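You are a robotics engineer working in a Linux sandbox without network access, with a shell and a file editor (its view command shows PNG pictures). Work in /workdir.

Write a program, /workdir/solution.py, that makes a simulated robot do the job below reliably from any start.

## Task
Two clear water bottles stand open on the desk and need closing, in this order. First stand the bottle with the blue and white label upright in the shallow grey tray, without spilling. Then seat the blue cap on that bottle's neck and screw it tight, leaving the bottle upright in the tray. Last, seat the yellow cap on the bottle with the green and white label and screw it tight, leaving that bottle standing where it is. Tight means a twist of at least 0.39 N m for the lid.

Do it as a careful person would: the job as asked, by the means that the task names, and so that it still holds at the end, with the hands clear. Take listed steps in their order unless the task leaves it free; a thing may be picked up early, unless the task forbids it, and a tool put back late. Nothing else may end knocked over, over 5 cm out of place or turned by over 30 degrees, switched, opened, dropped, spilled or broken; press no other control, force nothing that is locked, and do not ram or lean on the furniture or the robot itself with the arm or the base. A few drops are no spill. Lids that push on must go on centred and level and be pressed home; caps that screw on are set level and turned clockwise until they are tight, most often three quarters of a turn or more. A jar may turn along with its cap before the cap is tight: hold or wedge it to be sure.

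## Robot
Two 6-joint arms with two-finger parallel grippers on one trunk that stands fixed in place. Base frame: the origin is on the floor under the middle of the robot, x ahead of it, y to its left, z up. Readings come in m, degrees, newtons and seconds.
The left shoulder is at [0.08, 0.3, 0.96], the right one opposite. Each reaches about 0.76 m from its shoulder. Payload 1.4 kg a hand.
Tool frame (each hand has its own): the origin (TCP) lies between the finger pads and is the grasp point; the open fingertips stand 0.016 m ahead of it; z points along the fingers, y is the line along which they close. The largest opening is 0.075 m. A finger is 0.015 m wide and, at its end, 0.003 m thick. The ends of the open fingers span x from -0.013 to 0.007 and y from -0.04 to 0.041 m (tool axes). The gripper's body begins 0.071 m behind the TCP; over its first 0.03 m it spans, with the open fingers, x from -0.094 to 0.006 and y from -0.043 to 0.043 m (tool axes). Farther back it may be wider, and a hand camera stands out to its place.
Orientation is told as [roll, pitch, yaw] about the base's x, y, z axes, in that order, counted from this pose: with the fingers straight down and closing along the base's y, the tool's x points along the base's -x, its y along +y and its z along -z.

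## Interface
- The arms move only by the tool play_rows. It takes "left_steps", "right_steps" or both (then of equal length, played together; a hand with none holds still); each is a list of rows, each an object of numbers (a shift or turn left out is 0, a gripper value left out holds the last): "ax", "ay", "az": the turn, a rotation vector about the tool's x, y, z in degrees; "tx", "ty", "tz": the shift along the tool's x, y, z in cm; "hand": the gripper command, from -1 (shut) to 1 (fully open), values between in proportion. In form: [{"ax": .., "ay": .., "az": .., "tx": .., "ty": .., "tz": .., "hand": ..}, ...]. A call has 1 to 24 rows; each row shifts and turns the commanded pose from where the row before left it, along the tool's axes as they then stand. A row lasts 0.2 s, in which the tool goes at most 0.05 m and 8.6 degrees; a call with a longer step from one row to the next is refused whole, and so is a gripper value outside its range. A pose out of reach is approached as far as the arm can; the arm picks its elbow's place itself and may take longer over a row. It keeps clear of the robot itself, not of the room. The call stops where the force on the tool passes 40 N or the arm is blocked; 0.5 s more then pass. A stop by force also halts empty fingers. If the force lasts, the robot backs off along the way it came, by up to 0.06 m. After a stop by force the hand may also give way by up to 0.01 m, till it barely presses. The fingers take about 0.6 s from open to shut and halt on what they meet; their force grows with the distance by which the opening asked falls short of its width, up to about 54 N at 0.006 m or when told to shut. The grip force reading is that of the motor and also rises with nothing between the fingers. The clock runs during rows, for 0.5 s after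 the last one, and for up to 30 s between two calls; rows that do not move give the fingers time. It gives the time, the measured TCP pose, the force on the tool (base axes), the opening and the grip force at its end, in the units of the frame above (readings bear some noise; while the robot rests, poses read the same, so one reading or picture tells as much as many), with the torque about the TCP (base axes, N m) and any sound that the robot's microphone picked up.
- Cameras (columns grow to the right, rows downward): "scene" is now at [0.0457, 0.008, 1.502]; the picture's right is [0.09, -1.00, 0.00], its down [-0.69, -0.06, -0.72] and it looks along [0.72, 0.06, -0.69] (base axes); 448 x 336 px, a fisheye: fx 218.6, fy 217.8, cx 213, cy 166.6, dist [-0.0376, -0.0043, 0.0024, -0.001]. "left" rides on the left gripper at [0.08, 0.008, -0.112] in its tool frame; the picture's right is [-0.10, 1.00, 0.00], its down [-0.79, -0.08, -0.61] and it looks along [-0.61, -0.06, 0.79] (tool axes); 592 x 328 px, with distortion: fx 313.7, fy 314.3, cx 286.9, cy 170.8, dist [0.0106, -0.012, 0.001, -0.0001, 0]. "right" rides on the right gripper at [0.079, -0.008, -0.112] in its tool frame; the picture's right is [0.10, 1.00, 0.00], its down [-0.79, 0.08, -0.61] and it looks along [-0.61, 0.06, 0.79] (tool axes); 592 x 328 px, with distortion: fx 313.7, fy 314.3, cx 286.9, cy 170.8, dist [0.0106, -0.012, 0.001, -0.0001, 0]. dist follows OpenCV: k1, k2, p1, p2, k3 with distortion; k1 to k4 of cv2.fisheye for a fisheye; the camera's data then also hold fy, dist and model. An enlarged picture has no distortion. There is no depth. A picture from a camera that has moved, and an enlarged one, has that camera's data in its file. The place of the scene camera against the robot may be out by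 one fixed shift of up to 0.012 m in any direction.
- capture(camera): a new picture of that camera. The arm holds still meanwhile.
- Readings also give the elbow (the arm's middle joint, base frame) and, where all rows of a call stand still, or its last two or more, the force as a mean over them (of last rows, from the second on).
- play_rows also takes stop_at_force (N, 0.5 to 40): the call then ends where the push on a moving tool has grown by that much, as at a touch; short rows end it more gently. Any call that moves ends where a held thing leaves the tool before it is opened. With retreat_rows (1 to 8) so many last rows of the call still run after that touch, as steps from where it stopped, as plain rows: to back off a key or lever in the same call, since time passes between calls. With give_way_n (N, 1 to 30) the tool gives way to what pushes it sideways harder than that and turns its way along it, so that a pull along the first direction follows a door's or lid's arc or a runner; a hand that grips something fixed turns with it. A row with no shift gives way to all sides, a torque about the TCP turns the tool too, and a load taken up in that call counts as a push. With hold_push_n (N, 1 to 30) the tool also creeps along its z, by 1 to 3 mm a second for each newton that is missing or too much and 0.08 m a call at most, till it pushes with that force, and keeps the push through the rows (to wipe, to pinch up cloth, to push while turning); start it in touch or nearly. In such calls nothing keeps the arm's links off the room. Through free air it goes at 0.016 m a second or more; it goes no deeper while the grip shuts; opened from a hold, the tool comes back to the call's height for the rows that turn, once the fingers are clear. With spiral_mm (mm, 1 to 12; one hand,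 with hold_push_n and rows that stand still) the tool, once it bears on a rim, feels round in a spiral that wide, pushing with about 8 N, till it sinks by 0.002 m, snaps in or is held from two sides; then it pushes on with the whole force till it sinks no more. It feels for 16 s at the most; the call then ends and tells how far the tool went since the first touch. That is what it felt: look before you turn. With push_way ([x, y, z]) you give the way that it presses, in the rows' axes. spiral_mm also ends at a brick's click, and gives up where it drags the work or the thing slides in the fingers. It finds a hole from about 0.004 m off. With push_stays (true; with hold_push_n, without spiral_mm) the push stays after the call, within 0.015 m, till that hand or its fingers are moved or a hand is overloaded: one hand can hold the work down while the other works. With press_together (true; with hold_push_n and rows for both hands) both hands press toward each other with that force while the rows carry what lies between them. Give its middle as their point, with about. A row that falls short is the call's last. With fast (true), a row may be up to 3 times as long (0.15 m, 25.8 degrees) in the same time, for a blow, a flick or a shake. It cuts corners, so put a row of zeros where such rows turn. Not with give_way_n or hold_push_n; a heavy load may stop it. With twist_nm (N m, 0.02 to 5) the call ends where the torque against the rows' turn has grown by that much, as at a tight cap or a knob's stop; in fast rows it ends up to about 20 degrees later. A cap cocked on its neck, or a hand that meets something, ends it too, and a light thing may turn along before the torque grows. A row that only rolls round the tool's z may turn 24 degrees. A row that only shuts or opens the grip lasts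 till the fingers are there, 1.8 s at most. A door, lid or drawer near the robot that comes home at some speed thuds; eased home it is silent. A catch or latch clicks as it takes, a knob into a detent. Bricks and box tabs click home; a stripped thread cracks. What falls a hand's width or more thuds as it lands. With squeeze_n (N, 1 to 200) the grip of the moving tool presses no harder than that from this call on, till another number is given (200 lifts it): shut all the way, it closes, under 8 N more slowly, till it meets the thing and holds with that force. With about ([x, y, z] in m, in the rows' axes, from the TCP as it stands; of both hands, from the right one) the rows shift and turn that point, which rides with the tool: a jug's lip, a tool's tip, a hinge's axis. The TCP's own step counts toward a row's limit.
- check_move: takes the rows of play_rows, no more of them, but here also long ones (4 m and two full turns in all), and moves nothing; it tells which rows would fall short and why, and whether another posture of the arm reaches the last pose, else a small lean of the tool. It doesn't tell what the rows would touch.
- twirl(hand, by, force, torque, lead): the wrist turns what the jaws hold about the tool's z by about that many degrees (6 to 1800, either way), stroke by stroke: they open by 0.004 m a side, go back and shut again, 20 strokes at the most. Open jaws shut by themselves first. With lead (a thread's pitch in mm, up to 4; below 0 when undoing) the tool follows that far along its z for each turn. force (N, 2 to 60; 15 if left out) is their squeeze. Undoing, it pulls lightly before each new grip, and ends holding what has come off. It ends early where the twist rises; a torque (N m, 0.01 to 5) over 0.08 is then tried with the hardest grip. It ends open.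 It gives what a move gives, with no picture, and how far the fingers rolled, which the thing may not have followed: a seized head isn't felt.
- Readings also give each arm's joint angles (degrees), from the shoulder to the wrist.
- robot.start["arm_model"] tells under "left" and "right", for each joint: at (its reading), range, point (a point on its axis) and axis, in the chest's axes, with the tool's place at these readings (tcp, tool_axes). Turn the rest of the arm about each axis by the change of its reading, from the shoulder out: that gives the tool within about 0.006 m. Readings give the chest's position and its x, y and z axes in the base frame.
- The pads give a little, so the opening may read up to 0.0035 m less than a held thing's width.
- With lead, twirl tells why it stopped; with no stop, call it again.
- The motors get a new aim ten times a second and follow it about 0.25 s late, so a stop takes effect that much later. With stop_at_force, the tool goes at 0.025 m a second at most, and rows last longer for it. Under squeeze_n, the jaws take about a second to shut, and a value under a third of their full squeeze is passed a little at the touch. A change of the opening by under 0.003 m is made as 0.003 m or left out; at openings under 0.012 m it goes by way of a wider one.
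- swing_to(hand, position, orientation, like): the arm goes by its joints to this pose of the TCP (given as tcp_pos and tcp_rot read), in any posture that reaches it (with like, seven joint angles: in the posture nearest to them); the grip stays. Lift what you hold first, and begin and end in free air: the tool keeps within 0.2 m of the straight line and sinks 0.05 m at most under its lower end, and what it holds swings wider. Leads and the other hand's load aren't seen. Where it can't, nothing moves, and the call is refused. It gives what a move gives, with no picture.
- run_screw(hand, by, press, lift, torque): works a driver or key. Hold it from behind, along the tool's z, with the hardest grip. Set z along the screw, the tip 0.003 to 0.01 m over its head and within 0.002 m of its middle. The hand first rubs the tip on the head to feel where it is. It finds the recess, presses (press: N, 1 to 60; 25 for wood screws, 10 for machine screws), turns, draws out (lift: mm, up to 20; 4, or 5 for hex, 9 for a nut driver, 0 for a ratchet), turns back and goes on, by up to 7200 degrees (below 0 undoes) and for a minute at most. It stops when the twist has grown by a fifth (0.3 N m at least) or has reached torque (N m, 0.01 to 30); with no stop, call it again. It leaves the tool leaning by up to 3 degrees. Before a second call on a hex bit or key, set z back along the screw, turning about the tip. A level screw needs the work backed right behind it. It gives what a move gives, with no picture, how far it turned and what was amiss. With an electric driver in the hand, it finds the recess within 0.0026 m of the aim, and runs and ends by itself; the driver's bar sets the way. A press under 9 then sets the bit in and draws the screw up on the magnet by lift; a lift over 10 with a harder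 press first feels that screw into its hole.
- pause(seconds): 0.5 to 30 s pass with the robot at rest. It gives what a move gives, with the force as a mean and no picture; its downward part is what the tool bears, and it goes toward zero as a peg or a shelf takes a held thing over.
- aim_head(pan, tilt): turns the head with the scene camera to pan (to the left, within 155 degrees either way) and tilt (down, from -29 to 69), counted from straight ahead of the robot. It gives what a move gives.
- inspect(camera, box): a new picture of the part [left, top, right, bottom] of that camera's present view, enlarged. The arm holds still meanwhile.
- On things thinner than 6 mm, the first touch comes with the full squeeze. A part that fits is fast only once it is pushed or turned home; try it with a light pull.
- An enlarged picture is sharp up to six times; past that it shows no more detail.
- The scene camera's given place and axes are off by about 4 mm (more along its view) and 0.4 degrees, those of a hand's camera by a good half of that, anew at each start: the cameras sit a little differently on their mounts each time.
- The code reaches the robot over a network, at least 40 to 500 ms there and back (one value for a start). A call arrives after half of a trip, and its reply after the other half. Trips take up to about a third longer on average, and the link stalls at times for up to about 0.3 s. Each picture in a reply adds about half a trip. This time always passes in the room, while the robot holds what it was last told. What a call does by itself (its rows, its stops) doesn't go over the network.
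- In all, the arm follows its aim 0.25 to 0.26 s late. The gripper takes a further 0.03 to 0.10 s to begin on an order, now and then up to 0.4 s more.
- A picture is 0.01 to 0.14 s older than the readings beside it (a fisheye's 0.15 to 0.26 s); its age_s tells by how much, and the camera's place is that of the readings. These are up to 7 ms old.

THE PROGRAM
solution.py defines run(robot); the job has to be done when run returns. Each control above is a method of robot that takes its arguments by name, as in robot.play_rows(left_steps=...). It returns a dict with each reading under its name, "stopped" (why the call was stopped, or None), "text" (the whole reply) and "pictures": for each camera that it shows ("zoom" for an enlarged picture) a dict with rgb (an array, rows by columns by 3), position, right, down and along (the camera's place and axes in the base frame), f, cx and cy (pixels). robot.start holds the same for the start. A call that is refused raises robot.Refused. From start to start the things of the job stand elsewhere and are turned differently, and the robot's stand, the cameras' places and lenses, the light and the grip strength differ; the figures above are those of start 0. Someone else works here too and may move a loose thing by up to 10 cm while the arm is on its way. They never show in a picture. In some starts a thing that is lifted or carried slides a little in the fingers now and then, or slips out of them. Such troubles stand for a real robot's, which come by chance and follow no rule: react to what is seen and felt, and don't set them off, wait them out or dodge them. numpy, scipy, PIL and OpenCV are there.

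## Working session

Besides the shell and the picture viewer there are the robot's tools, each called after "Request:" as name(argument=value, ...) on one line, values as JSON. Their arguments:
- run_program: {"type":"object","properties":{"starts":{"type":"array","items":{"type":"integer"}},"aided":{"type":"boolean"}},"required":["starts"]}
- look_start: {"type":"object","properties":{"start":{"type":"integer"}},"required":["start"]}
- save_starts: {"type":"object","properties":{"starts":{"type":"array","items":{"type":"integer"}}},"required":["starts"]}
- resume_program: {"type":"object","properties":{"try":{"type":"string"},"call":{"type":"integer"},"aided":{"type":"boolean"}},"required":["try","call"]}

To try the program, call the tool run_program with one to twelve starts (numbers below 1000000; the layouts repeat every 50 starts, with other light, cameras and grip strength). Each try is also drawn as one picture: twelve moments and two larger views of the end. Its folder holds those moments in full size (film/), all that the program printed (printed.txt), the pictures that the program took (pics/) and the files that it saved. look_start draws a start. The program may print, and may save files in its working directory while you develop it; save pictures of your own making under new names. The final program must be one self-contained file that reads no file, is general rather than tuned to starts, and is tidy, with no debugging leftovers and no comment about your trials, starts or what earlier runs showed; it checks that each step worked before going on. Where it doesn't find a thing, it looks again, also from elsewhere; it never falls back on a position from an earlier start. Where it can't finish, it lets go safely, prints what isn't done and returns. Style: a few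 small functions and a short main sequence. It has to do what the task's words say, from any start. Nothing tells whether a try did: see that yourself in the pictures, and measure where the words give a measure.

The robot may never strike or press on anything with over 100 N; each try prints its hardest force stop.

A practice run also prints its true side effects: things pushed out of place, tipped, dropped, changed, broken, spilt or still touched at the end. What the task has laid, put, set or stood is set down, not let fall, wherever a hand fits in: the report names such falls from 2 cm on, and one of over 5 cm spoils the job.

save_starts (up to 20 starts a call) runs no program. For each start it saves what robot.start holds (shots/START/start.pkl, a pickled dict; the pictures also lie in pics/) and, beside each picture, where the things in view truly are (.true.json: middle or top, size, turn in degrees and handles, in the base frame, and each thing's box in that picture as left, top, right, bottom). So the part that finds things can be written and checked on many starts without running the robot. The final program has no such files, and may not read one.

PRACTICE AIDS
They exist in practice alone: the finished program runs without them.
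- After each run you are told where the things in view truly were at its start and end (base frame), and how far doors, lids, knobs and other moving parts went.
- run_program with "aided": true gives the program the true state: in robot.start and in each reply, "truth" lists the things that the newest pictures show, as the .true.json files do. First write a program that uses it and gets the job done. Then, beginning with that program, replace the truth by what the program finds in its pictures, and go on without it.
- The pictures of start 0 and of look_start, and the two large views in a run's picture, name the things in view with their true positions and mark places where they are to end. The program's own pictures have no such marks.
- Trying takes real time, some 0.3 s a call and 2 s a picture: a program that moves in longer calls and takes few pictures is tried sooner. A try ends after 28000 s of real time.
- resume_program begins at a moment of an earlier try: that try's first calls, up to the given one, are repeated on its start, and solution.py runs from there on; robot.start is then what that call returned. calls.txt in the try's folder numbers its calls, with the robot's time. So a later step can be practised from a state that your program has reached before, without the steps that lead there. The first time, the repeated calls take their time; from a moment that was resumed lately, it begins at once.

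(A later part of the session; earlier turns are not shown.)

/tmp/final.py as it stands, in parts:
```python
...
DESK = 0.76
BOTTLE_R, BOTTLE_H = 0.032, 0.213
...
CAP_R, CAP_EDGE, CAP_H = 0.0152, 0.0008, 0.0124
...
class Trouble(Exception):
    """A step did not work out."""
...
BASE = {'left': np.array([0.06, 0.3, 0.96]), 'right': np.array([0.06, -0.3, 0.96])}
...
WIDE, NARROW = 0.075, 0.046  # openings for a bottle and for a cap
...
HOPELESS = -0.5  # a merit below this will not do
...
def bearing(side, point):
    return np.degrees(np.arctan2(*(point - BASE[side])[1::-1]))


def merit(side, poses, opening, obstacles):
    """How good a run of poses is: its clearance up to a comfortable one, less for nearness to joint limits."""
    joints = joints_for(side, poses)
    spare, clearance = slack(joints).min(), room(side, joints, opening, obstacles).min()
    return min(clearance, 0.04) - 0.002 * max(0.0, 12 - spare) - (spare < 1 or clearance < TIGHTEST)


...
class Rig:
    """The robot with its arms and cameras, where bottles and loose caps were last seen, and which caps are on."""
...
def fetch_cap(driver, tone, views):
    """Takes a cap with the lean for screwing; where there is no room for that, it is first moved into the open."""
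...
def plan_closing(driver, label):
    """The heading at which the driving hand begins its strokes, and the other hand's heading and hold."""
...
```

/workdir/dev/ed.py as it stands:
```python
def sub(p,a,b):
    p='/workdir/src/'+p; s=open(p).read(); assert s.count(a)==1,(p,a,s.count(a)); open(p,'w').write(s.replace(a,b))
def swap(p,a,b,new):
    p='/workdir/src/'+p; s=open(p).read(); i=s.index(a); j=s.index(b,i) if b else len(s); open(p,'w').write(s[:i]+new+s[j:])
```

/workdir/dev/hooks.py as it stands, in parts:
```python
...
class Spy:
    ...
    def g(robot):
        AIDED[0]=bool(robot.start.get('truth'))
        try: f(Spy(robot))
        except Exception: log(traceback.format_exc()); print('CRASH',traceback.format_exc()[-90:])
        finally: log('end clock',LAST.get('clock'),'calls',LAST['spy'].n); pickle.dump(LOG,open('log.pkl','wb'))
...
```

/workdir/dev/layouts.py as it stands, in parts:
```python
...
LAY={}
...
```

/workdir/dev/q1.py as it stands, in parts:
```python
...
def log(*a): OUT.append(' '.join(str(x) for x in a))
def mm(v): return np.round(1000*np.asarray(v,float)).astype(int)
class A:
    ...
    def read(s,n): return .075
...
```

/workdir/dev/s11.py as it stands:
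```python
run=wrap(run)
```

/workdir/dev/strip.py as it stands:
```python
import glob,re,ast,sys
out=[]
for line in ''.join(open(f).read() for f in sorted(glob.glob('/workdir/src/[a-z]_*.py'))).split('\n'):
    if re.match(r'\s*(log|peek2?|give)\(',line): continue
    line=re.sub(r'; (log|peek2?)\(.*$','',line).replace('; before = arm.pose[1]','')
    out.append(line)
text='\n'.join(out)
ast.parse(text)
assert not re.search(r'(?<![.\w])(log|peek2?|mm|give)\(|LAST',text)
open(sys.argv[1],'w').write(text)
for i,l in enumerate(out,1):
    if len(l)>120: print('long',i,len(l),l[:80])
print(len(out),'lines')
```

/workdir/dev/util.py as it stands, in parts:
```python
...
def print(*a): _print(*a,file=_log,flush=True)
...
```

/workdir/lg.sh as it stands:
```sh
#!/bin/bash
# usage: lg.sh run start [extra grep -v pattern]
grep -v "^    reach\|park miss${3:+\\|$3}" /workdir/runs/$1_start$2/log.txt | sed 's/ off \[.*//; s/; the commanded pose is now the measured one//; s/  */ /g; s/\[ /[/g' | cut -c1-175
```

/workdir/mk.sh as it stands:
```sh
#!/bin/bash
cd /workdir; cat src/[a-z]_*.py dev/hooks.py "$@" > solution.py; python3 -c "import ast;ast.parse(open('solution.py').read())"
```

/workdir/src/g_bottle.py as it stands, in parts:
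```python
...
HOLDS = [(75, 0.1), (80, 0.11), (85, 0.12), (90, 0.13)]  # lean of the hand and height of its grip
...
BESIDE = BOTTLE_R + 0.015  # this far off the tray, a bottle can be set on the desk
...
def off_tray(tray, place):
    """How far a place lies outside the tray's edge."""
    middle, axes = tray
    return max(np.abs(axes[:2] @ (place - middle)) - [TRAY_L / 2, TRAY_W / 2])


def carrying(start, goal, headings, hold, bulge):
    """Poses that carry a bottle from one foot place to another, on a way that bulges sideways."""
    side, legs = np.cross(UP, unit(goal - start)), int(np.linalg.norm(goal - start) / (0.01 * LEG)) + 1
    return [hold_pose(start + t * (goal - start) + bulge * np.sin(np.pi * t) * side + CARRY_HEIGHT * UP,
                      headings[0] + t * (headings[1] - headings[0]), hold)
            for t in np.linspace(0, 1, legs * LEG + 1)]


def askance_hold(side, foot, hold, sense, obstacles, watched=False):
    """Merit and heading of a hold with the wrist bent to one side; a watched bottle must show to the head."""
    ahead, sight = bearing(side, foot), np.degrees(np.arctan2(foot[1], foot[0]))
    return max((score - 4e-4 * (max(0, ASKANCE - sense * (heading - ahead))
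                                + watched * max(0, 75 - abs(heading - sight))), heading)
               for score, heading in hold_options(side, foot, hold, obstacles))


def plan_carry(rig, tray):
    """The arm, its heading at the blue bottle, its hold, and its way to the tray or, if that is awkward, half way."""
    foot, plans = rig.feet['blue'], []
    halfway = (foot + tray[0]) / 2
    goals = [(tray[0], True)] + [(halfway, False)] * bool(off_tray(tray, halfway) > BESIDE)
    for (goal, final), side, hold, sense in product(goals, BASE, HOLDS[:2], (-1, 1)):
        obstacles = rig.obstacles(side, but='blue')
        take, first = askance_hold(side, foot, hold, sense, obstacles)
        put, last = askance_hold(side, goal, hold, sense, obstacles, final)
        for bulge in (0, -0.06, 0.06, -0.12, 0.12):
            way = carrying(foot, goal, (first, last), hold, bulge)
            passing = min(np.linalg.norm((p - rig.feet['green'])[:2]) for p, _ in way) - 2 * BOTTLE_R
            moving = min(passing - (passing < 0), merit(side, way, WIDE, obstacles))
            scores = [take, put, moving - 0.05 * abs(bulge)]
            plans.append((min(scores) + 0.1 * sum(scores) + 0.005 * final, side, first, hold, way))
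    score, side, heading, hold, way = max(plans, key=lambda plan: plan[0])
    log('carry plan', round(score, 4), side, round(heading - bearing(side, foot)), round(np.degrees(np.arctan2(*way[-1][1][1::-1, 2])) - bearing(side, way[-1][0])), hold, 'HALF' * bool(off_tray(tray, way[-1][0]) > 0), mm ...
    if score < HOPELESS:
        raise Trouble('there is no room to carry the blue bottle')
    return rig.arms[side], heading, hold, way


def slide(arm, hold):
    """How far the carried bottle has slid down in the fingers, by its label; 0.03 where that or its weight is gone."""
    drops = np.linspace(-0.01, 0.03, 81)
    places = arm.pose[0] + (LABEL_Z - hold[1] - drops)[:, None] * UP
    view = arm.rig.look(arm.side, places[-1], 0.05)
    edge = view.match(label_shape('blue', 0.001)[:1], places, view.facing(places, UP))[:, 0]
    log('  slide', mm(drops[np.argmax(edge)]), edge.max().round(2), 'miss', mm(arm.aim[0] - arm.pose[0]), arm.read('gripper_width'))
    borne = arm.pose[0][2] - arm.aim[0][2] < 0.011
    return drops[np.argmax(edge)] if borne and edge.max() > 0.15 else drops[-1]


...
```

```bash
cd /workdir && python3 - <<'E'
exec(open('/workdir/dev/ed.py').read())
swap('g_bottle.py','def plan_carry','def slide','''def plan_way(rig, start, goal, watched):
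    """Merit, side, first heading, hold and poses of the best way to carry the blue bottle from start to goal."""
    plans = []
    for side, hold, sense in product(BASE, HOLDS[:2], (-1, 1)):
        obstacles = rig.obstacles(side, but='blue')
        take, first = askance_hold(side, start, hold, sense, obstacles)
        put, last = askance_hold(side, goal, hold, sense, obstacles, watched)
        for bulge in (0, -0.06, 0.06):
            way = carrying(start, goal, (first, last), hold, bulge)
            passing = min(np.linalg.norm((p - rig.feet['green'])[:2]) for p, _ in way) - 2 * BOTTLE_R
            moving = min(passing - (passing < 0.01), merit(side, way, WIDE, obstacles))
            scores = [take, put, moving - 0.05 * abs(bulge)]
            plans.append((min(scores) + 0.1 * sum(scores), side, first, hold, way))
    return max(plans, key=lambda plan: plan[0])


def plan_carry(rig, tray):
    """The arm, heading, hold and way that bring the blue bottle to the tray or, if that is awkward, to a stopover."""
    foot = rig.feet['blue']
    plans = [plan_way(rig, foot, tray[0], True)]
    for part, out in product((0.25, 0.375, 0.5), (0, 0.04, 0.08)):
        spot = foot + part * (tray[0] - foot) + [out, 0, 0]
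        toll = 0.005 + 0.15 * max(0, spot[0] - foot[0])
        if off_tray(tray, spot) > BESIDE and max(plan[0] for plan in plans) + toll < 0.045:
            score, *first = plan_way(rig, foot, spot, False)
            plans.append((min(score, plan_way(rig, spot, tray[0], True)[0]) - toll, *first))
    score, side, heading, hold, way = max(plans, key=lambda plan: plan[0])
    log('carry plan', round(score, 4), side, round(heading - bearing(side, foot)), round(np.degrees(np.arctan2(*way[-1][1][1::-1, 2])) - bearing(side, way[-1][0])), hold, f'HALF {mm(way[-1][0] - foot)}' * bool(off_tray(tray, way[-1][0]) > 0), mm(way[len(way)//2][0] - (way[0][0] + way[-1][0]) / 2))
    if score < HOPELESS:
        raise Trouble('there is no room to carry the blue bottle')
    return rig.arms[side], heading, hold, way


''')
E
cat > dev/q9.py <<'E'
exec(open('/workdir/dev/q1.py').read().split('for s,l in LAY')[0])
CASES=[([481,-105],[538,165],[458,70]),([428,-112],[606,157],[513,100]),([476,-159],[624,95],[542,20]),([467,-208],[548,51],[454,-12]),([423,-111],[497,156],[418,65]),([535,-116],[642,142],[545,133]),([423,-111],[563,157],[466,86]),([489,-111],[598,174],[578,59])]
CASES+=[tuple(mm(LAY[s][k]).tolist() for k in('tray','blue','green')) for s in (4,5,20,28)]
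B=[([370,-209],[326,-28]),([379,-204],[342,-30]),([430,-211],[385,-15]),([377,-208],[326,-2]),([424,-157],[371,22]),([381,-204],[380,8]),([482,-214],[561,68]),([482,-167],[568,30])]
P=lambda v,z=0:np.r_[np.array(v)/1000,DESK+z]
for t,b,gr in CASES[int(sys.argv[1])::2]:
    OUT=[]; g=Rig.__new__(Rig); g.setbacks=0; g.arms={k:A(g,k) for k in BASE}
    g.feet={'blue':P(b),'green':P(gr)}; t0=time.time()
    for _ in range(3):
        try: arm,h,hold,way=plan_carry(g,(P(t),np.eye(3))); OUT[-1]=OUT[-1][11:]
        except Trouble as e: log(e); break
        if 'HALF' not in OUT[-1]: break
        g.feet['blue']=np.r_[way[-1][0][:2],DESK]
    print(t,b,gr,' | '.join(OUT),round(time.time()-t0))
for t,gr in B[int(sys.argv[1])::2]:
    OUT=[]; g=Rig.__new__(Rig); g.setbacks=0; g.arms={k:A(g,k) for k in BASE}; g.feet={'blue':P(t),'green':P(gr)}; g.caps={'yellow':P(t,CAP_H/2)+[.1,.39,0]}
    try: plan_closing(g.arms['right'],'green')
    except Trouble as e: log(e)
    fetch_cap(g.arms['right'],'yellow',None)
    print(t,gr,' | '.join(OUT))
E
(OMP_NUM_THREADS=1 python3 dev/q9.py 0 > /tmp/a.txt 2>&1 & OMP_NUM_THREADS=1 python3 dev/q9.py 1 > /tmp/b.txt 2>&1; wait); cat /tmp/a.txt /tmp/b.txt
```

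```text
[481, -105] [538, 165] [458, 70] 0.0222 left -45 -60 (80, 0.11) HALF [  59 -101  134] [52 30  0] | 0.045 right 50 45 (75, 0.1)  [0 0 0] 10
[476, -159] [624, 95] [542, 20] -0.0152 left -60 -55 (80, 0.11) HALF [ 43 -64 134] [0 0 0] | -0.0038 right 45 45 (80, 0.11)  [ 42 -42   0] 17
[423, -111] [497, 156] [418, 65] 0.0298 left -45 -55 (75, 0.1) HALF [ 62 -67 124] [0 0 0] | 0.044 right 55 45 (80, 0.11)  [ 50 -34   0] 9
[423, -111] [563, 157] [466, 86] 0.0265 left -55 -60 (80, 0.11) HALF [ 45 -67 134] [0 0 0] | 0.0382 right 50 45 (80, 0.11)  [ 44 -41   0] 16
[480, -110] [633, 148] [505, 327] 0.0416 left 45 45 (75, 0.1) HALF [-38 -64 124] [0 0 0] | 0.0466 right 45 45 (75, 0.1)  [0 0 0] 2
[480, -210] [606, -34] [500, 18] 0.0416 right 55 45 (75, 0.1)  [0 0 0] 0
[370, -209] [326, -28] close plan 0.0428 10 -50 (85, 0.12) | TAKE l 0.04 0 0 | TAKE r -1.008 -10 35
[430, -211] [385, -15] close plan 0.0412 30 -45 (85, 0.12) | TAKE l 0.04 0 10 | TAKE r 0.001 -15 35
[424, -157] [371, 22] close plan 0.0419 20 -50 (85, 0.12) | TAKE l 0.04 0 10 | TAKE r -1.007 -10 35
[482, -214] [561, 68] close plan -1.2122 -10 -30 (75, 0.1) | there is no room to close the green bottle | TAKE l 0.034 -55 40 | TAKE r 0.038 -25 35
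[428, -112] [606, 157] [513, 100] 0.0017 left -55 -60 (80, 0.11) HALF [ 35 -67 134] [0 0 0] | 0.0178 right 45 45 (80, 0.11)  [ 41 -44   0] 20
[467, -208] [548, 51] [454, -12] 0.0257 left -60 -50 (75, 0.1) HALF [ 60 -65 124] [0 0 0] | 0.0461 right 50 45 (75, 0.1)  [0 0 0] 10
[535, -116] [642, 142] [545, 133] -0.0291 left -60 -55 (80, 0.11) HALF [ 53 -64 134] [0 0 0] | 0.0267 right 20 45 (80, 0.11)  [0 0 0] 19
[489, -111] [598, 174] [578, 59] 0.0135 left -45 -20 (80, 0.11)  [-56  21   0] 9
[430, -160] [519, 35] [422, 62] 0.0215 right 60 45 (75, 0.1)  [0 0 0] 7
[480, -110] [585, 27] [469, 58] 0.0409 right 55 45 (80, 0.11)  [ 48 -36   0] 0
[379, -204] [342, -30] close plan 0.0423 20 -50 (85, 0.12) | TAKE l 0.04 0 0 | TAKE r -1.012 -10 35
[377, -208] [326, -2] close plan 0.0425 10 -50 (85, 0.12) | TAKE l 0.04 0 0 | TAKE r 0.002 75 35
[381, -204] [380, 8] close plan 0.0415 20 -50 (85, 0.12) | TAKE l 0.04 0 0 | TAKE r 0.002 90 35
[482, -167] [568, 30] close plan -1.2023 -10 0 (90, 0.13) | there is no room to close the green bottle | TAKE l 0.04 0 20 | TAKE r 0.004 -45 35
```

```bash
cd /workdir && python3 dev/strip.py /tmp/final.py && ./mk.sh dev/s11.py
```

```text
1209 lines
```

Request:
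run_program(starts=[30,31,32,33,34,35,36,37,38,39])

```text
start 30: the program ran to its end; ended at 502 s after 305 calls; force stops 0; side effects: none; picture: runs/045_start30/film.png
truly, at the start (base frame, m): water bottle middle [0.527, -0.039, 0.866], turned 48.0 degrees; grey battery tray top [0.43, -0.16, 0.763], turned 0.0 degrees; water bottle middle [0.41, 0.044, 0.866], turned 32.0 degrees; lid middle [0.53, -0.24, 0.766], turned -90.0 degrees; grey battery tray middle [0.43, -0.16, 0.766], turned 0.0 degrees; lid middle [0.53, 0.23, 0.766], turned -90.0 degrees; soldering iron middle [0.711, -0.205, 0.799], turned -90.0 degrees; green practice board middle [0.645, -0.085, 0.774], turned -90.0 degrees; steel board holder middle [0.645, -0.085, 0.767], turned -90.0 degrees; soldering iron rest middle [0.71, -0.19, 0.783], turned -90.0 degrees; transistor bag middle [0.657, 0.5, 0.765]; yellow battery tester middle [0.695, 0.105, 0.774], turned -94.0 degrees; experiment board middle [0.75, 0.31, 0.78], turned -87.0 degrees; top desk drawer middle [0.535, -0.569, 0.618], slid to 0.0 (shut 0.0, open 0.36); empty white reel middle [0.585, -0.645, 0.772], turned -70.0 degrees; kitchen scale middle [0.76, -0.52, 0.769], turned -90.0 degrees
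truly, at the end (base frame, m): water bottle middle [0.435, -0.168, 0.87], turned 37.0 degrees; water bottle middle [0.407, 0.052, 0.866], turned 44.0 degrees; lid middle [0.435, -0.168, 0.974], turned -69.0 degrees; lid middle [0.407, 0.052, 0.97], turned 1.0 degrees; grey battery tray middle [0.433, -0.162, 0.766], turned -1.0 degrees
truly, parts that move: top desk drawer slides from 0 (shut) to 360 (open) mm: 0 at the start, 0 to 0 on the way, 0 at the end; first bay contact spring slides from 0 (shut) to 2 (open) mm: -0 at the start, -0 to -0 on the way, -0 at the end; test button slides from 0 (shut) to 2 (open) mm: -0 at the start, -0 to -0 on the way, -0 at the end; tester contact spring slides from 0 (shut) to 2 (open) mm: -0 at the start, -0 to -0 on the way, -0 at the end; yellow bell button slides from 0 (shut) to 2 (open) mm: -0 at the start, -0 to -0 on the way, -0 at the end; yellow propeller turns from 0 (shut) to 360 (open) degrees: -0 at the start, -0 to -0 on the way, -0 at the end; second bay contact spring slides from 0 (shut) to 2 (open) mm: -0 at the start, -0 to -0 on the way, -0 at the end; servo dial turns from 0 (shut) to 180 (open) degrees: 0 at the start, 0 to 0 on the way, 0 at the end
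all done

start 31: the program ran to its end; ended at 607 s after 374 calls; force stops 0; side effects: none; picture: runs/045_start31/film.png
truly, at the start (base frame, m): water bottle middle [0.597, -0.036, 0.866], turned 70.0 degrees; grey battery tray top [0.43, -0.21, 0.763], turned 0.0 degrees; water bottle middle [0.452, 0.128, 0.866], turned 167.0 degrees; grey battery tray middle [0.43, -0.21, 0.766], turned 0.0 degrees; lid middle [0.53, -0.29, 0.766], turned -90.0 degrees; green practice board middle [0.645, -0.135, 0.774], turned -90.0 degrees; servo dial middle [0.702, 0.27, 0.79], turned to 0.0 degrees (shut 0.0, open 180.0); steel board holder middle [0.645, -0.135, 0.767], turned -90.0 degrees; soldering iron middle [0.711, -0.255, 0.799], turned -90.0 degrees; yellow bell button middle [0.702, 0.223, 0.779], slid to -0.0 (shut 0.0, open 0.002); soldering iron rest middle [0.71, -0.24, 0.783], turned -90.0 degrees; experiment board middle [0.75, 0.26, 0.78], turned -87.0 degrees; yellow battery tester middle [0.695, 0.055, 0.774], turned -94.0 degrees; blue nine volt battery middle [0.797, 0.361, 0.801], turned -87.0 degrees; enter key middle [0.697, 0.58, 0.782], slid to -0.0 (shut 0.0, open 0.002); top desk drawer middle [0.535, -0.619, 0.618], slid to 0.0 (shut 0.0, open 0.36)
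truly, at the end (base frame, m): water bottle middle [0.435, -0.223, 0.87], turned 50.0 degrees; grey battery tray top [0.43, -0.219, 0.763], turned -1.0 degrees; water bottle middle [0.444, 0.134, 0.866], turned 180.0 degrees; lid middle [0.435, -0.223, 0.974], turned -67.0 degrees; lid middle [0.444, 0.134, 0.97], turned 134.0 degrees; grey battery tray middle [0.43, -0.219, 0.766], turned -1.0 degrees
truly, parts that move: servo dial turns from 0 (shut) to 180 (open) degrees: 0 at the start, 0 to 0 on the way, 0 at the end; yellow bell button slides from 0 (shut) to 2 (open) mm: -0 at the start, -0 to -0 on the way, -0 at the end; enter key slides from 0 (shut) to 2 (open) mm: -0 at the start, -0 to -0 on the way, -0 at the end; top desk drawer slides from 0 (shut) to 360 (open) mm: 0 at the start, 0 to 0 on the way, 0 at the end; second bay contact spring slides from 0 (shut) to 2 (open) mm: -0 at the start, -0 to -0 on the way, -0 at the end; first bay contact spring slides from 0 (shut) to 2 (open) mm: -0 at the start, -0 to -0 on the way, -0 at the end; test button slides from 0 (shut) to 2 (open) mm: -0 at the start, -0 to -0 on the way, -0 at the end; yellow propeller turns from 0 (shut) to 360 (open) degrees: -0 at the start, -0 to -0 on the way, -0 at the end
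all done

start 32: the program ran to its end; ended at 458 s after 281 calls; force stops 0; side effects: none; picture: runs/045_start32/film.png
truly, at the start (base frame, m): water bottle middle [0.534, -0.062, 0.866], turned -74.0 degrees; grey battery tray top [0.43, -0.16, 0.763], turned 0.0 degrees; water bottle middle [0.431, 0.017, 0.866], turned 34.0 degrees; lid middle [0.53, -0.24, 0.766], turned -90.0 degrees; grey battery tray middle [0.43, -0.16, 0.766], turned 0.0 degrees; lid middle [0.53, 0.23, 0.766], turned -90.0 degrees; yellow bell button middle [0.702, 0.273, 0.779], slid to -0.0 (shut 0.0, open 0.002); soldering iron middle [0.711, -0.205, 0.799], turned -90.0 degrees; green practice board middle [0.645, -0.085, 0.774], turned -90.0 degrees; steel board holder middle [0.645, -0.085, 0.767], turned -90.0 degrees; soldering iron rest middle [0.71, -0.19, 0.783], turned -90.0 degrees; experiment board middle [0.75, 0.31, 0.78], turned -87.0 degrees; yellow battery tester middle [0.695, 0.105, 0.774], turned -94.0 degrees; top desk drawer middle [0.535, -0.569, 0.618], slid to 0.0 (shut 0.0, open 0.36); kitchen scale tare button middle [0.674, -0.575, 0.779], slid to -0.0 (shut 0.0, open 0.002); empty white reel middle [0.585, -0.645, 0.772], turned -70.0 degrees
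truly, at the end (base frame, m): water bottle middle [0.436, -0.168, 0.87], turned -80.0 degrees; water bottle middle [0.43, 0.021, 0.866], turned 35.0 degrees; lid middle [0.436, -0.168, 0.974], turned -54.0 degrees; lid middle [0.43, 0.021, 0.97], turned -12.0 degrees; grey battery tray middle [0.434, -0.162, 0.766], turned 0.0 degrees
truly, parts that move: yellow bell button slides from 0 (shut) to 2 (open) mm: -0 at the start, -0 to -0 on the way, -0 at the end; top desk drawer slides from 0 (shut) to 360 (open) mm: 0 at the start, 0 to 0 on the way, 0 at the end; kitchen scale tare button slides from 0 (shut) to 2 (open) mm: -0 at the start, -0 to -0 on the way, -0 at the end; first bay contact spring slides from 0 (shut) to 2 (open) mm: -0 at the start, -0 to -0 on the way, -0 at the end; test button slides from 0 (shut) to 2 (open) mm: -0 at the start, -0 to -0 on the way, -0 at the end; tester contact spring slides from 0 (shut) to 2 (open) mm: -0 at the start, -0 to -0 on the way, -0 at the end; yellow propeller turns from 0 (shut) to 360 (open) degrees: -0 at the start, -0 to -0 on the way, -0 at the end; second bay contact spring slides from 0 (shut) to 2 (open) mm: -0 at the start, -0 to -0 on the way, -0 at the end
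all done

start 33: the program ran to its end; ended at 494 s after 327 calls; force stops 0; side effects: none; picture: runs/045_start33/film.png
truly, at the start (base frame, m): water bottle middle [0.499, -0.012, 0.866], turned -87.0 degrees; grey battery tray top [0.43, -0.16, 0.763], turned 0.0 degrees; water bottle middle [0.432, 0.098, 0.866], turned -50.0 degrees; lid middle [0.53, -0.24, 0.766], turned -90.0 degrees; grey battery tray middle [0.43, -0.16, 0.766], turned 0.0 degrees; lid middle [0.53, 0.23, 0.766], turned -90.0 degrees; yellow bell button middle [0.702, 0.273, 0.779], slid to -0.0 (shut 0.0, open 0.002); soldering iron middle [0.711, -0.205, 0.799], turned -90.0 degrees; transistor bag middle [0.657, 0.5, 0.765]; green practice board middle [0.645, -0.085, 0.774], turned -90.0 degrees; steel board holder middle [0.645, -0.085, 0.767], turned -90.0 degrees; soldering iron rest middle [0.71, -0.19, 0.783], turned -90.0 degrees; test button middle [0.676, 0.088, 0.78], slid to -0.0 (shut 0.0, open 0.002); experiment board middle [0.75, 0.31, 0.78], turned -87.0 degrees; yellow battery tester middle [0.695, 0.105, 0.774], turned -94.0 degrees; top desk drawer middle [0.535, -0.569, 0.618], slid to 0.0 (shut 0.0, open 0.36)
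truly, at the end (base frame, m): water bottle middle [0.434, -0.17, 0.87], turned -101.0 degrees; grey battery tray top [0.43, -0.164, 0.763], turned 0.0 degrees; water bottle middle [0.437, 0.107, 0.866], turned -55.0 degrees; lid middle [0.434, -0.17, 0.974], turned -62.0 degrees; lid middle [0.437, 0.107, 0.97], turned 7.0 degrees; grey battery tray middle [0.43, -0.164, 0.766], turned 0.0 degrees
truly, parts that move: yellow bell button slides from 0 (shut) to 2 (open) mm: -0 at the start, -0 to -0 on the way, -0 at the end; test button slides from 0 (shut) to 2 (open) mm: -0 at the start, -0 to -0 on the way, -0 at the end; top desk drawer slides from 0 (shut) to 360 (open) mm: 0 at the start, 0 to 0 on the way, 0 at the end; kitchen scale tare button slides from 0 (shut) to 2 (open) mm: -0 at the start, -0 to -0 on the way, -0 at the end; yellow propeller turns from 0 (shut) to 360 (open) degrees: -0 at the start, -0 to -0 on the way, -0 at the end; tester contact spring slides from 0 (shut) to 2 (open) mm: -0 at the start, -0 to -0 on the way, -0 at the end; servo dial turns from 0 (shut) to 180 (open) degrees: 0 at the start, 0 to 0 on the way, 0 at the end; second bay contact spring slides from 0 (shut) to 2 (open) mm: -0 at the start, -0 to -0 on the way, -0 at the end
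trouble: the blue bottle slid in the fingers
all done

start 34: the program ran to its end; ended at 481 s after 282 calls; force stops 0; side effects: none; picture: runs/045_start34/film.png
truly, at the start (base frame, m): water bottle middle [0.478, 0.014, 0.866], turned -53.0 degrees; grey battery tray top [0.43, -0.11, 0.763], turned 0.0 degrees; water bottle middle [0.391, 0.239, 0.866], turned 37.0 degrees; lid middle [0.53, 0.28, 0.766], turned -90.0 degrees; grey battery tray middle [0.43, -0.11, 0.766], turned 0.0 degrees; yellow bell button middle [0.702, 0.323, 0.779], slid to -0.0 (shut 0.0, open 0.002); servo dial middle [0.702, 0.37, 0.79], turned to 0.0 degrees (shut 0.0, open 180.0); test button middle [0.676, 0.138, 0.78], slid to -0.0 (shut 0.0, open 0.002); yellow battery tester middle [0.695, 0.155, 0.774], turned -94.0 degrees; experiment board middle [0.75, 0.36, 0.78], turned -87.0 degrees; yellow propeller middle [0.8, 0.27, 0.806], turned to -0.0 degrees (shut 0.0, open 360.0); transistor bag middle [0.657, 0.55, 0.765]; soldering iron middle [0.711, -0.155, 0.799], turned -90.0 degrees; empty white reel middle [0.585, -0.595, 0.772], turned -70.0 degrees; soldering iron rest middle [0.71, -0.14, 0.783], turned -90.0 degrees; top desk drawer middle [0.535, -0.519, 0.618], slid to 0.0 (shut 0.0, open 0.36)
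truly, at the end (base frame, m): water bottle middle [0.43, -0.117, 0.87], turned -63.0 degrees; water bottle middle [0.38, 0.25, 0.866], turned 46.0 degrees; lid middle [0.38, 0.25, 0.97], turned 75.0 degrees; lid middle [0.43, -0.117, 0.974], turned -59.0 degrees; grey battery tray middle [0.433, -0.114, 0.766], turned 0.0 degrees
truly, parts that move: yellow bell button slides from 0 (shut) to 2 (open) mm: -0 at the start, -0 to -0 on the way, -0 at the end; servo dial turns from 0 (shut) to 180 (open) degrees: 0 at the start, 0 to 0 on the way, 0 at the end; test button slides from 0 (shut) to 2 (open) mm: -0 at the start, -0 to -0 on the way, -0 at the end; yellow propeller turns from 0 (shut) to 360 (open) degrees: -0 at the start, -0 to -0 on the way, -0 at the end; top desk drawer slides from 0 (shut) to 360 (open) mm: 0 at the start, 0 to 0 on the way, 0 at the end; second bay contact spring slides from 0 (shut) to 2 (open) mm: -0 at the start, -0 to -0 on the way, -0 at the end; first bay contact spring slides from 0 (shut) to 2 (open) mm: -0 at the start, -0 to -0 on the way, -0 at the end; tester contact spring slides from 0 (shut) to 2 (open) mm: -0 at the start, -0 to -0 on the way, -0 at the end
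all done

start 35: the program ran to its end; ended at 475 s after 291 calls; force stops 0; side effects: none; picture: runs/045_start35/film.png
truly, at the start (base frame, m): water bottle middle [0.454, -0.077, 0.866], turned -133.0 degrees; grey battery tray top [0.43, -0.21, 0.763], turned 0.0 degrees; water bottle middle [0.382, 0.173, 0.866], turned 53.0 degrees; grey battery tray middle [0.43, -0.21, 0.766], turned 0.0 degrees; lid middle [0.53, -0.29, 0.766], turned -90.0 degrees; lid middle [0.53, 0.18, 0.766], turned -90.0 degrees; green practice board middle [0.645, -0.135, 0.774], turned -90.0 degrees; steel board holder middle [0.645, -0.135, 0.767], turned -90.0 degrees; servo dial middle [0.702, 0.27, 0.79], turned to 0.0 degrees (shut 0.0, open 180.0); soldering iron middle [0.711, -0.255, 0.799], turned -90.0 degrees; yellow bell button middle [0.702, 0.223, 0.779], slid to -0.0 (shut 0.0, open 0.002); soldering iron rest middle [0.71, -0.24, 0.783], turned -90.0 degrees; experiment board middle [0.75, 0.26, 0.78], turned -87.0 degrees; test button middle [0.676, 0.038, 0.78], slid to -0.0 (shut 0.0, open 0.002); yellow battery tester middle [0.695, 0.055, 0.774], turned -94.0 degrees; blue nine volt battery middle [0.797, 0.361, 0.801], turned -87.0 degrees
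truly, at the end (base frame, m): water bottle middle [0.438, -0.218, 0.87], turned -152.0 degrees; grey battery tray top [0.434, -0.213, 0.763], turned 0.0 degrees; water bottle middle [0.376, 0.183, 0.866], turned 49.0 degrees; lid middle [0.438, -0.218, 0.974], turned -60.0 degrees; lid middle [0.376, 0.183, 0.97], turned 64.0 degrees; grey battery tray middle [0.434, -0.213, 0.766], turned 0.0 degrees
truly, parts that move: servo dial turns from 0 (shut) to 180 (open) degrees: 0 at the start, 0 to 0 on the way, 0 at the end; yellow bell button slides from 0 (shut) to 2 (open) mm: -0 at the start, -0 to -0 on the way, -0 at the end; test button slides from 0 (shut) to 2 (open) mm: -0 at the start, -0 to -0 on the way, -0 at the end; top desk drawer slides from 0 (shut) to 360 (open) mm: 0 at the start, 0 to 0 on the way, 0 at the end; kitchen scale tare button slides from 0 (shut) to 2 (open) mm: -0 at the start, -0 to -0 on the way, -0 at the end; tester contact spring slides from 0 (shut) to 2 (open) mm: -0 at the start, -0 to -0 on the way, -0 at the end; yellow propeller turns from 0 (shut) to 360 (open) degrees: -0 at the start, -0 to -0 on the way, -0 at the end; second bay contact spring slides from 0 (shut) to 2 (open) mm: -0 at the start, -0 to -0 on the way, -0 at the end
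all done

start 36: the program ran to its end; ended at 501 s after 325 calls; force stops 0; side effects: none; picture: runs/045_start36/film.png
truly, at the start (base frame, m): water bottle middle [0.52, -0.148, 0.866], turned 179.0 degrees; grey battery tray top [0.38, -0.16, 0.763], turned 0.0 degrees; water bottle middle [0.343, 0.133, 0.866], turned 105.0 degrees; lid middle [0.48, -0.24, 0.766], turned -90.0 degrees; lid middle [0.48, 0.23, 0.766], turned -90.0 degrees; grey battery tray middle [0.38, -0.16, 0.766], turned 0.0 degrees; servo dial middle [0.652, 0.32, 0.79], turned to 0.0 degrees (shut 0.0, open 180.0); motor switch middle [0.643, 0.369, 0.782], slid to 0.0 (shut 0.0, open 0.012); yellow bell button middle [0.652, 0.273, 0.779], slid to -0.0 (shut 0.0, open 0.002); soldering iron middle [0.661, -0.205, 0.799], turned -90.0 degrees; soldering iron rest middle [0.66, -0.19, 0.783], turned -90.0 degrees; transistor bag middle [0.607, 0.5, 0.765]; green practice board middle [0.595, -0.085, 0.774], turned -90.0 degrees; steel board holder middle [0.595, -0.085, 0.767], turned -90.0 degrees; experiment board middle [0.7, 0.31, 0.78], turned -87.0 degrees; test button middle [0.626, 0.088, 0.78], slid to -0.0 (shut 0.0, open 0.002)
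truly, at the end (base frame, m): water bottle middle [0.379, -0.165, 0.87], turned -166.0 degrees; water bottle middle [0.338, 0.141, 0.866], turned 113.0 degrees; lid middle [0.379, -0.165, 0.974], turned -58.0 degrees; lid middle [0.338, 0.141, 0.97], turned 8.0 degrees; grey battery tray middle [0.382, -0.162, 0.766], turned 0.0 degrees; motor switch middle [0.643, 0.369, 0.782], slid to 0.0 (shut 0.0, open 0.012); servo dial middle [0.652, 0.32, 0.79], turned to 0.0 degrees (shut 0.0, open 180.0); transistor bag middle [0.607, 0.5, 0.765]; soldering iron middle [0.661, -0.205, 0.799], turned -90.0 degrees; yellow bell button middle [0.652, 0.273, 0.779], slid to -0.0 (shut 0.0, open 0.002)
truly, parts that move: servo dial turns from 0 (shut) to 180 (open) degrees: 0 at the start, 0 to 0 on the way, 0 at the end; motor switch slides from 0 (shut) to 12 (open) mm: 0 at the start, 0 to 0 on the way, 0 at the end; yellow bell button slides from 0 (shut) to 2 (open) mm: -0 at the start, -0 to -0 on the way, -0 at the end; test button slides from 0 (shut) to 2 (open) mm: -0 at the start, -0 to -0 on the way, -0 at the end; kitchen scale tare button slides from 0 (shut) to 2 (open) mm: -0 at the start, -0 to -0 on the way, -0 at the end; top desk drawer slides from 0 (shut) to 360 (open) mm: 0 at the start, 0 to 0 on the way, 0 at the end; board power switch slides from 0 (shut) to 12 (open) mm: 0 at the start, 0 to 0 on the way, 0 at the end; second bay contact spring slides from 0 (shut) to 2 (open) mm: -0 at the start, -0 to -0 on the way, -0 at the end
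all done

start 37: the program ran to its end; ended at 611 s after 371 calls; force stops 0; side effects: none; picture: runs/045_start37/film.png
truly, at the start (base frame, m): water bottle middle [0.548, -0.075, 0.866], turned -143.0 degrees; grey battery tray top [0.43, -0.21, 0.763], turned 0.0 degrees; water bottle middle [0.418, 0.142, 0.866], turned -92.0 degrees; grey battery tray middle [0.43, -0.21, 0.766], turned 0.0 degrees; lid middle [0.53, -0.29, 0.766], turned -90.0 degrees; green practice board middle [0.645, -0.135, 0.774], turned -90.0 degrees; steel board holder middle [0.645, -0.135, 0.767], turned -90.0 degrees; soldering iron middle [0.711, -0.255, 0.799], turned -90.0 degrees; yellow bell button middle [0.702, 0.223, 0.779], slid to -0.0 (shut 0.0, open 0.002); soldering iron rest middle [0.71, -0.24, 0.783], turned -90.0 degrees; experiment board middle [0.75, 0.26, 0.78], turned -87.0 degrees; yellow battery tester middle [0.695, 0.055, 0.774], turned -94.0 degrees; blue nine volt battery middle [0.797, 0.361, 0.801], turned -87.0 degrees; enter key middle [0.697, 0.58, 0.782], slid to -0.0 (shut 0.0, open 0.002); top desk drawer middle [0.535, -0.619, 0.618], slid to 0.0 (shut 0.0, open 0.36); kitchen scale tare button middle [0.674, -0.625, 0.779], slid to -0.0 (shut 0.0, open 0.002)
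truly, at the end (base frame, m): water bottle middle [0.432, -0.227, 0.87], turned -161.0 degrees; grey battery tray top [0.431, -0.224, 0.763], turned -2.0 degrees; water bottle middle [0.415, 0.143, 0.866], turned -91.0 degrees; lid middle [0.432, -0.227, 0.974], turned -74.0 degrees; lid middle [0.415, 0.143, 0.97], turned 173.0 degrees; grey battery tray middle [0.431, -0.224, 0.766], turned -2.0 degrees
truly, parts that move: yellow bell button slides from 0 (shut) to 2 (open) mm: -0 at the start, -0 to -0 on the way, -0 at the end; enter key slides from 0 (shut) to 2 (open) mm: -0 at the start, -0 to -0 on the way, -0 at the end; top desk drawer slides from 0 (shut) to 360 (open) mm: 0 at the start, 0 to 0 on the way, 0 at the end; kitchen scale tare button slides from 0 (shut) to 2 (open) mm: -0 at the start, -0 to -0 on the way, -0 at the end; second bay contact spring slides from 0 (shut) to 2 (open) mm: -0 at the start, -0 to -0 on the way, -0 at the end; first bay contact spring slides from 0 (shut) to 2 (open) mm: -0 at the start, -0 to -0 on the way, -0 at the end; test button slides from 0 (shut) to 2 (open) mm: -0 at the start, -0 to -0 on the way, -0 at the end; yellow propeller turns from 0 (shut) to 360 (open) degrees: -0 at the start, -0 to -0 on the way, -0 at the end
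all done

start 38: the program ran to its end; ended at 486 s after 309 calls; force stops 0; side effects: none; picture: runs/045_start38/film.png
truly, at the start (base frame, m): water bottle middle [0.506, -0.048, 0.866], turned -49.0 degrees; grey battery tray top [0.38, -0.16, 0.763], turned 0.0 degrees; water bottle middle [0.454, 0.074, 0.866], turned -179.0 degrees; lid middle [0.48, -0.24, 0.766], turned -90.0 degrees; lid middle [0.48, 0.23, 0.766], turned -90.0 degrees; grey battery tray middle [0.38, -0.16, 0.766], turned 0.0 degrees; yellow bell button middle [0.652, 0.273, 0.779], slid to -0.0 (shut 0.0, open 0.002); soldering iron middle [0.661, -0.205, 0.799], turned -90.0 degrees; soldering iron rest middle [0.66, -0.19, 0.783], turned -90.0 degrees; green practice board middle [0.595, -0.085, 0.774], turned -90.0 degrees; transistor bag middle [0.607, 0.5, 0.765]; steel board holder middle [0.595, -0.085, 0.767], turned -90.0 degrees; experiment board middle [0.7, 0.31, 0.78], turned -87.0 degrees; yellow battery tester middle [0.645, 0.105, 0.774], turned -94.0 degrees; kitchen scale tare button middle [0.624, -0.575, 0.779], slid to -0.0 (shut 0.0, open 0.002); blue nine volt battery middle [0.747, 0.411, 0.801], turned -87.0 degrees
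truly, at the end (base frame, m): water bottle middle [0.383, -0.176, 0.87], turned -51.0 degrees; water bottle middle [0.451, 0.078, 0.866], turned -177.0 degrees; lid middle [0.383, -0.176, 0.974], turned -64.0 degrees; lid middle [0.451, 0.078, 0.97], turned -11.0 degrees; grey battery tray middle [0.38, -0.173, 0.766], turned -2.0 degrees; soldering iron middle [0.661, -0.205, 0.799], turned -90.0 degrees; transistor bag middle [0.607, 0.5, 0.765]; yellow bell button middle [0.652, 0.273, 0.779], slid to -0.0 (shut 0.0, open 0.002)
truly, parts that move: yellow bell button slides from 0 (shut) to 2 (open) mm: -0 at the start, -0 to -0 on the way, -0 at the end; kitchen scale tare button slides from 0 (shut) to 2 (open) mm: -0 at the start, -0 to -0 on the way, -0 at the end; top desk drawer slides from 0 (shut) to 360 (open) mm: 0 at the start, 0 to 0 on the way, 0 at the end; motor switch slides from 0 (shut) to 12 (open) mm: 0 at the start, 0 to 0 on the way, 0 at the end; board power switch slides from 0 (shut) to 12 (open) mm: 0 at the start, 0 to 0 on the way, 0 at the end; servo dial turns from 0 (shut) to 180 (open) degrees: 0 at the start, 0 to 0 on the way, 0 at the end; second bay contact spring slides from 0 (shut) to 2 (open) mm: -0 at the start, -0 to -0 on the way, -0 at the end; first bay contact spring slides from 0 (shut) to 2 (open) mm: -0 at the start, -0 to -0 on the way, -0 at the end
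all done

start 39: the program ran to its end; ended at 482 s after 295 calls; force stops 0; side effects: none; picture: runs/045_start39/film.png
truly, at the start (base frame, m): water bottle middle [0.53, -0.006, 0.866], turned -169.0 degrees; grey battery tray top [0.43, -0.16, 0.763], turned 0.0 degrees; water bottle middle [0.422, 0.033, 0.866], turned 70.0 degrees; lid middle [0.53, -0.24, 0.766], turned -90.0 degrees; grey battery tray middle [0.43, -0.16, 0.766], turned 0.0 degrees; lid middle [0.53, 0.23, 0.766], turned -90.0 degrees; soldering iron middle [0.711, -0.205, 0.799], turned -90.0 degrees; green practice board middle [0.645, -0.085, 0.774], turned -90.0 degrees; steel board holder middle [0.645, -0.085, 0.767], turned -90.0 degrees; transistor bag middle [0.657, 0.5, 0.765]; soldering iron rest middle [0.71, -0.19, 0.783], turned -90.0 degrees; test button middle [0.676, 0.088, 0.78], slid to -0.0 (shut 0.0, open 0.002); yellow battery tester middle [0.695, 0.105, 0.774], turned -94.0 degrees; experiment board middle [0.75, 0.31, 0.78], turned -87.0 degrees; top desk drawer middle [0.535, -0.569, 0.618], slid to 0.0 (shut 0.0, open 0.36); kitchen scale middle [0.76, -0.52, 0.769], turned -90.0 degrees
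truly, at the end (base frame, m): water bottle middle [0.434, -0.169, 0.87], turned 160.0 degrees; water bottle middle [0.422, 0.034, 0.866], turned 69.0 degrees; lid middle [0.434, -0.169, 0.974], turned -62.0 degrees; lid middle [0.422, 0.034, 0.97], turned -10.0 degrees; grey battery tray middle [0.433, -0.164, 0.766], turned -1.0 degrees
truly, parts that move: test button slides from 0 (shut) to 2 (open) mm: -0 at the start, -0 to -0 on the way, -0 at the end; top desk drawer slides from 0 (shut) to 360 (open) mm: 0 at the start, 0 to 0 on the way, 0 at the end; yellow propeller turns from 0 (shut) to 360 (open) degrees: -0 at the start, -0 to -0 on the way, -0 at the end; servo dial turns from 0 (shut) to 180 (open) degrees: 0 at the start, 0 to 0 on the way, 0 at the end; second bay contact spring slides from 0 (shut) to 2 (open) mm: -0 at the start, -0 to -0 on the way, -0 at the end; first bay contact spring slides from 0 (shut) to 2 (open) mm: -0 at the start, -0 to -0 on the way, -0 at the end; tester contact spring slides from 0 (shut) to 2 (open) mm: -0 at the start, -0 to -0 on the way, -0 at the end; motor switch slides from 0 (shut) to 12 (open) mm: 0 at the start, 0 to 0 on the way, 0 at the end
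all done
```

```bash
cd /workdir && for s in 30 31 32 33 34 35 36 37 38 39; do echo "== $s"; ./lg.sh 045 $s "stops so far" | grep "carry plan\|TROUBLE\|GIVE\|pick plan\|close plan\|stroke\|landed" | awk '/stroke/{s=s" "$2 substr($3,1,1); next} /landed/{n++; next} {if(s||n)print "   lands",n,"strokes",s; s="";n=0; print} END{print "   lands",n,"strokes",s}' | cut -c1-140; done
```

```text
== 30
carry plan 0.0466 right 45 45 (75, 0.1) [0. 0. 0.]
close plan 0.0411 10 15 (90, 0.13)
pick plan right 0.0298 90 35
   lands 2 strokes  50F 50F 50F 50F 18T 2T
close plan 0.0383 0 -15 (85, 0.12)
pick plan left 0.04 0 35
   lands 2 strokes  49F 49F 49F 49F 15T 2T
== 31
carry plan 0.0466 right 45 45 (75, 0.1) [0. 0. 0.]
close plan 0.0427 0 0 (90, 0.13)
pick plan right 0.0229 85 35
   lands 1 strokes  50F 50F 50F 50F 24T 2T
close plan 0.0429 0 0 (90, 0.13)
pick plan left 0.0283 100 -30
pick plan left 0.0373 25 35
   lands 2 strokes  49F 50F 50F 49F 24T 2T
== 32
carry plan 0.0466 right 45 45 (75, 0.1) [0. 0. 0.]
close plan 0.041 10 20 (90, 0.13)
pick plan right 0.0279 90 35
   lands 1 strokes  50F 49F 50F 49F 29T 2T
close plan 0.0387 -10 -25 (85, 0.12)
pick plan left 0.04 0 35
   lands 1 strokes  49F 49F 49F 49F 18T 2T
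== 33
carry plan 0.0466 right 45 45 (75, 0.1) [0. 0. 0.]
TROUBLE the blue bottle slid in the fingers
carry plan 0.0466 right 45 45 (75, 0.1) [0. -0. 0.]
close plan 0.0435 0 -5 (90, 0.13)
pick plan right 0.0276 90 35
   lands 2 strokes  50F 50F 50F 50F 18T 2T
close plan 0.0404 0 0 (85, 0.12)
pick plan left 0.04 0 35
   lands 1 strokes  50F 50F 50F 49F 17T 2T
== 34
carry plan 0.0466 right 45 45 (75, 0.1) [0. 0. 0.]
close plan 0.0434 0 0 (90, 0.13)
pick plan right 0.0315 85 35
   lands 1 strokes  50F 50F 50F 50F 20T 1T
close plan 0.0432 0 5 (90, 0.13)
pick plan left 0.0345 -55 35
   lands 1 strokes  48F 48F 48F 48F 21T 4T
== 35
carry plan 0.0466 right 45 45 (75, 0.1) [0. 0. 0.]
close plan 0.0427 0 0 (90, 0.13)
pick plan right 0.0232 90 35
   lands 1 strokes  50F 50F 50F 50F 20T 2T
close plan 0.0437 0 5 (90, 0.13)
pick plan left 0.035 -50 35
   lands 1 strokes  48F 49F 48F 48F 22T 4T
== 36
carry plan 0.0466 right 45 45 (75, 0.1) [0. 0. 0.]
close plan 0.0439 0 -5 (90, 0.13)
pick plan right 0.0302 90 35
   lands 1 strokes  50F 49F 49F 49F 32T 2T
close plan 0.0402 0 10 (85, 0.12)
pick plan left 0.0395 -5 35
   lands 1 strokes  49F 48F 48F 48F 21T 2T
== 37
carry plan 0.0466 right 45 45 (75, 0.1) [0. 0. 0.]
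close plan 0.0427 0 0 (90, 0.13)
pick plan right 0.0227 90 35
   lands 2 strokes  51F 50F 50F 50F 24T 3T
close plan 0.0434 0 0 (90, 0.13)
pick plan left 0.0305 95 -10
pick plan left 0.0375 25 35
   lands 1 strokes  50F 50F 49F 49F 8T 3T
== 38
carry plan 0.0466 right 45 45 (75, 0.1) [0. 0. 0.]
close plan 0.0442 0 -10 (90, 0.13)
pick plan right 0.0274 90 35
   lands 1 strokes  50F 50F 50F 49F 30T 2T
close plan 0.0411 -10 -25 (90, 0.13)
pick plan left 0.04 0 35
   lands 1 strokes  50F 49F 50F 49F 16T 3T
== 39
carry plan 0.039 right 60 45 (75, 0.1) [0. -0. 0.]
close plan 0.0411 10 20 (90, 0.13)
pick plan right 0.028 90 35
   lands 1 strokes  49F 50F 50F 50F 35T 3T
close plan 0.0394 0 -20 (85, 0.12)
pick plan left 0.04 0 35
   lands 1 strokes  50F 50F 50F 49F 21T 2T
```

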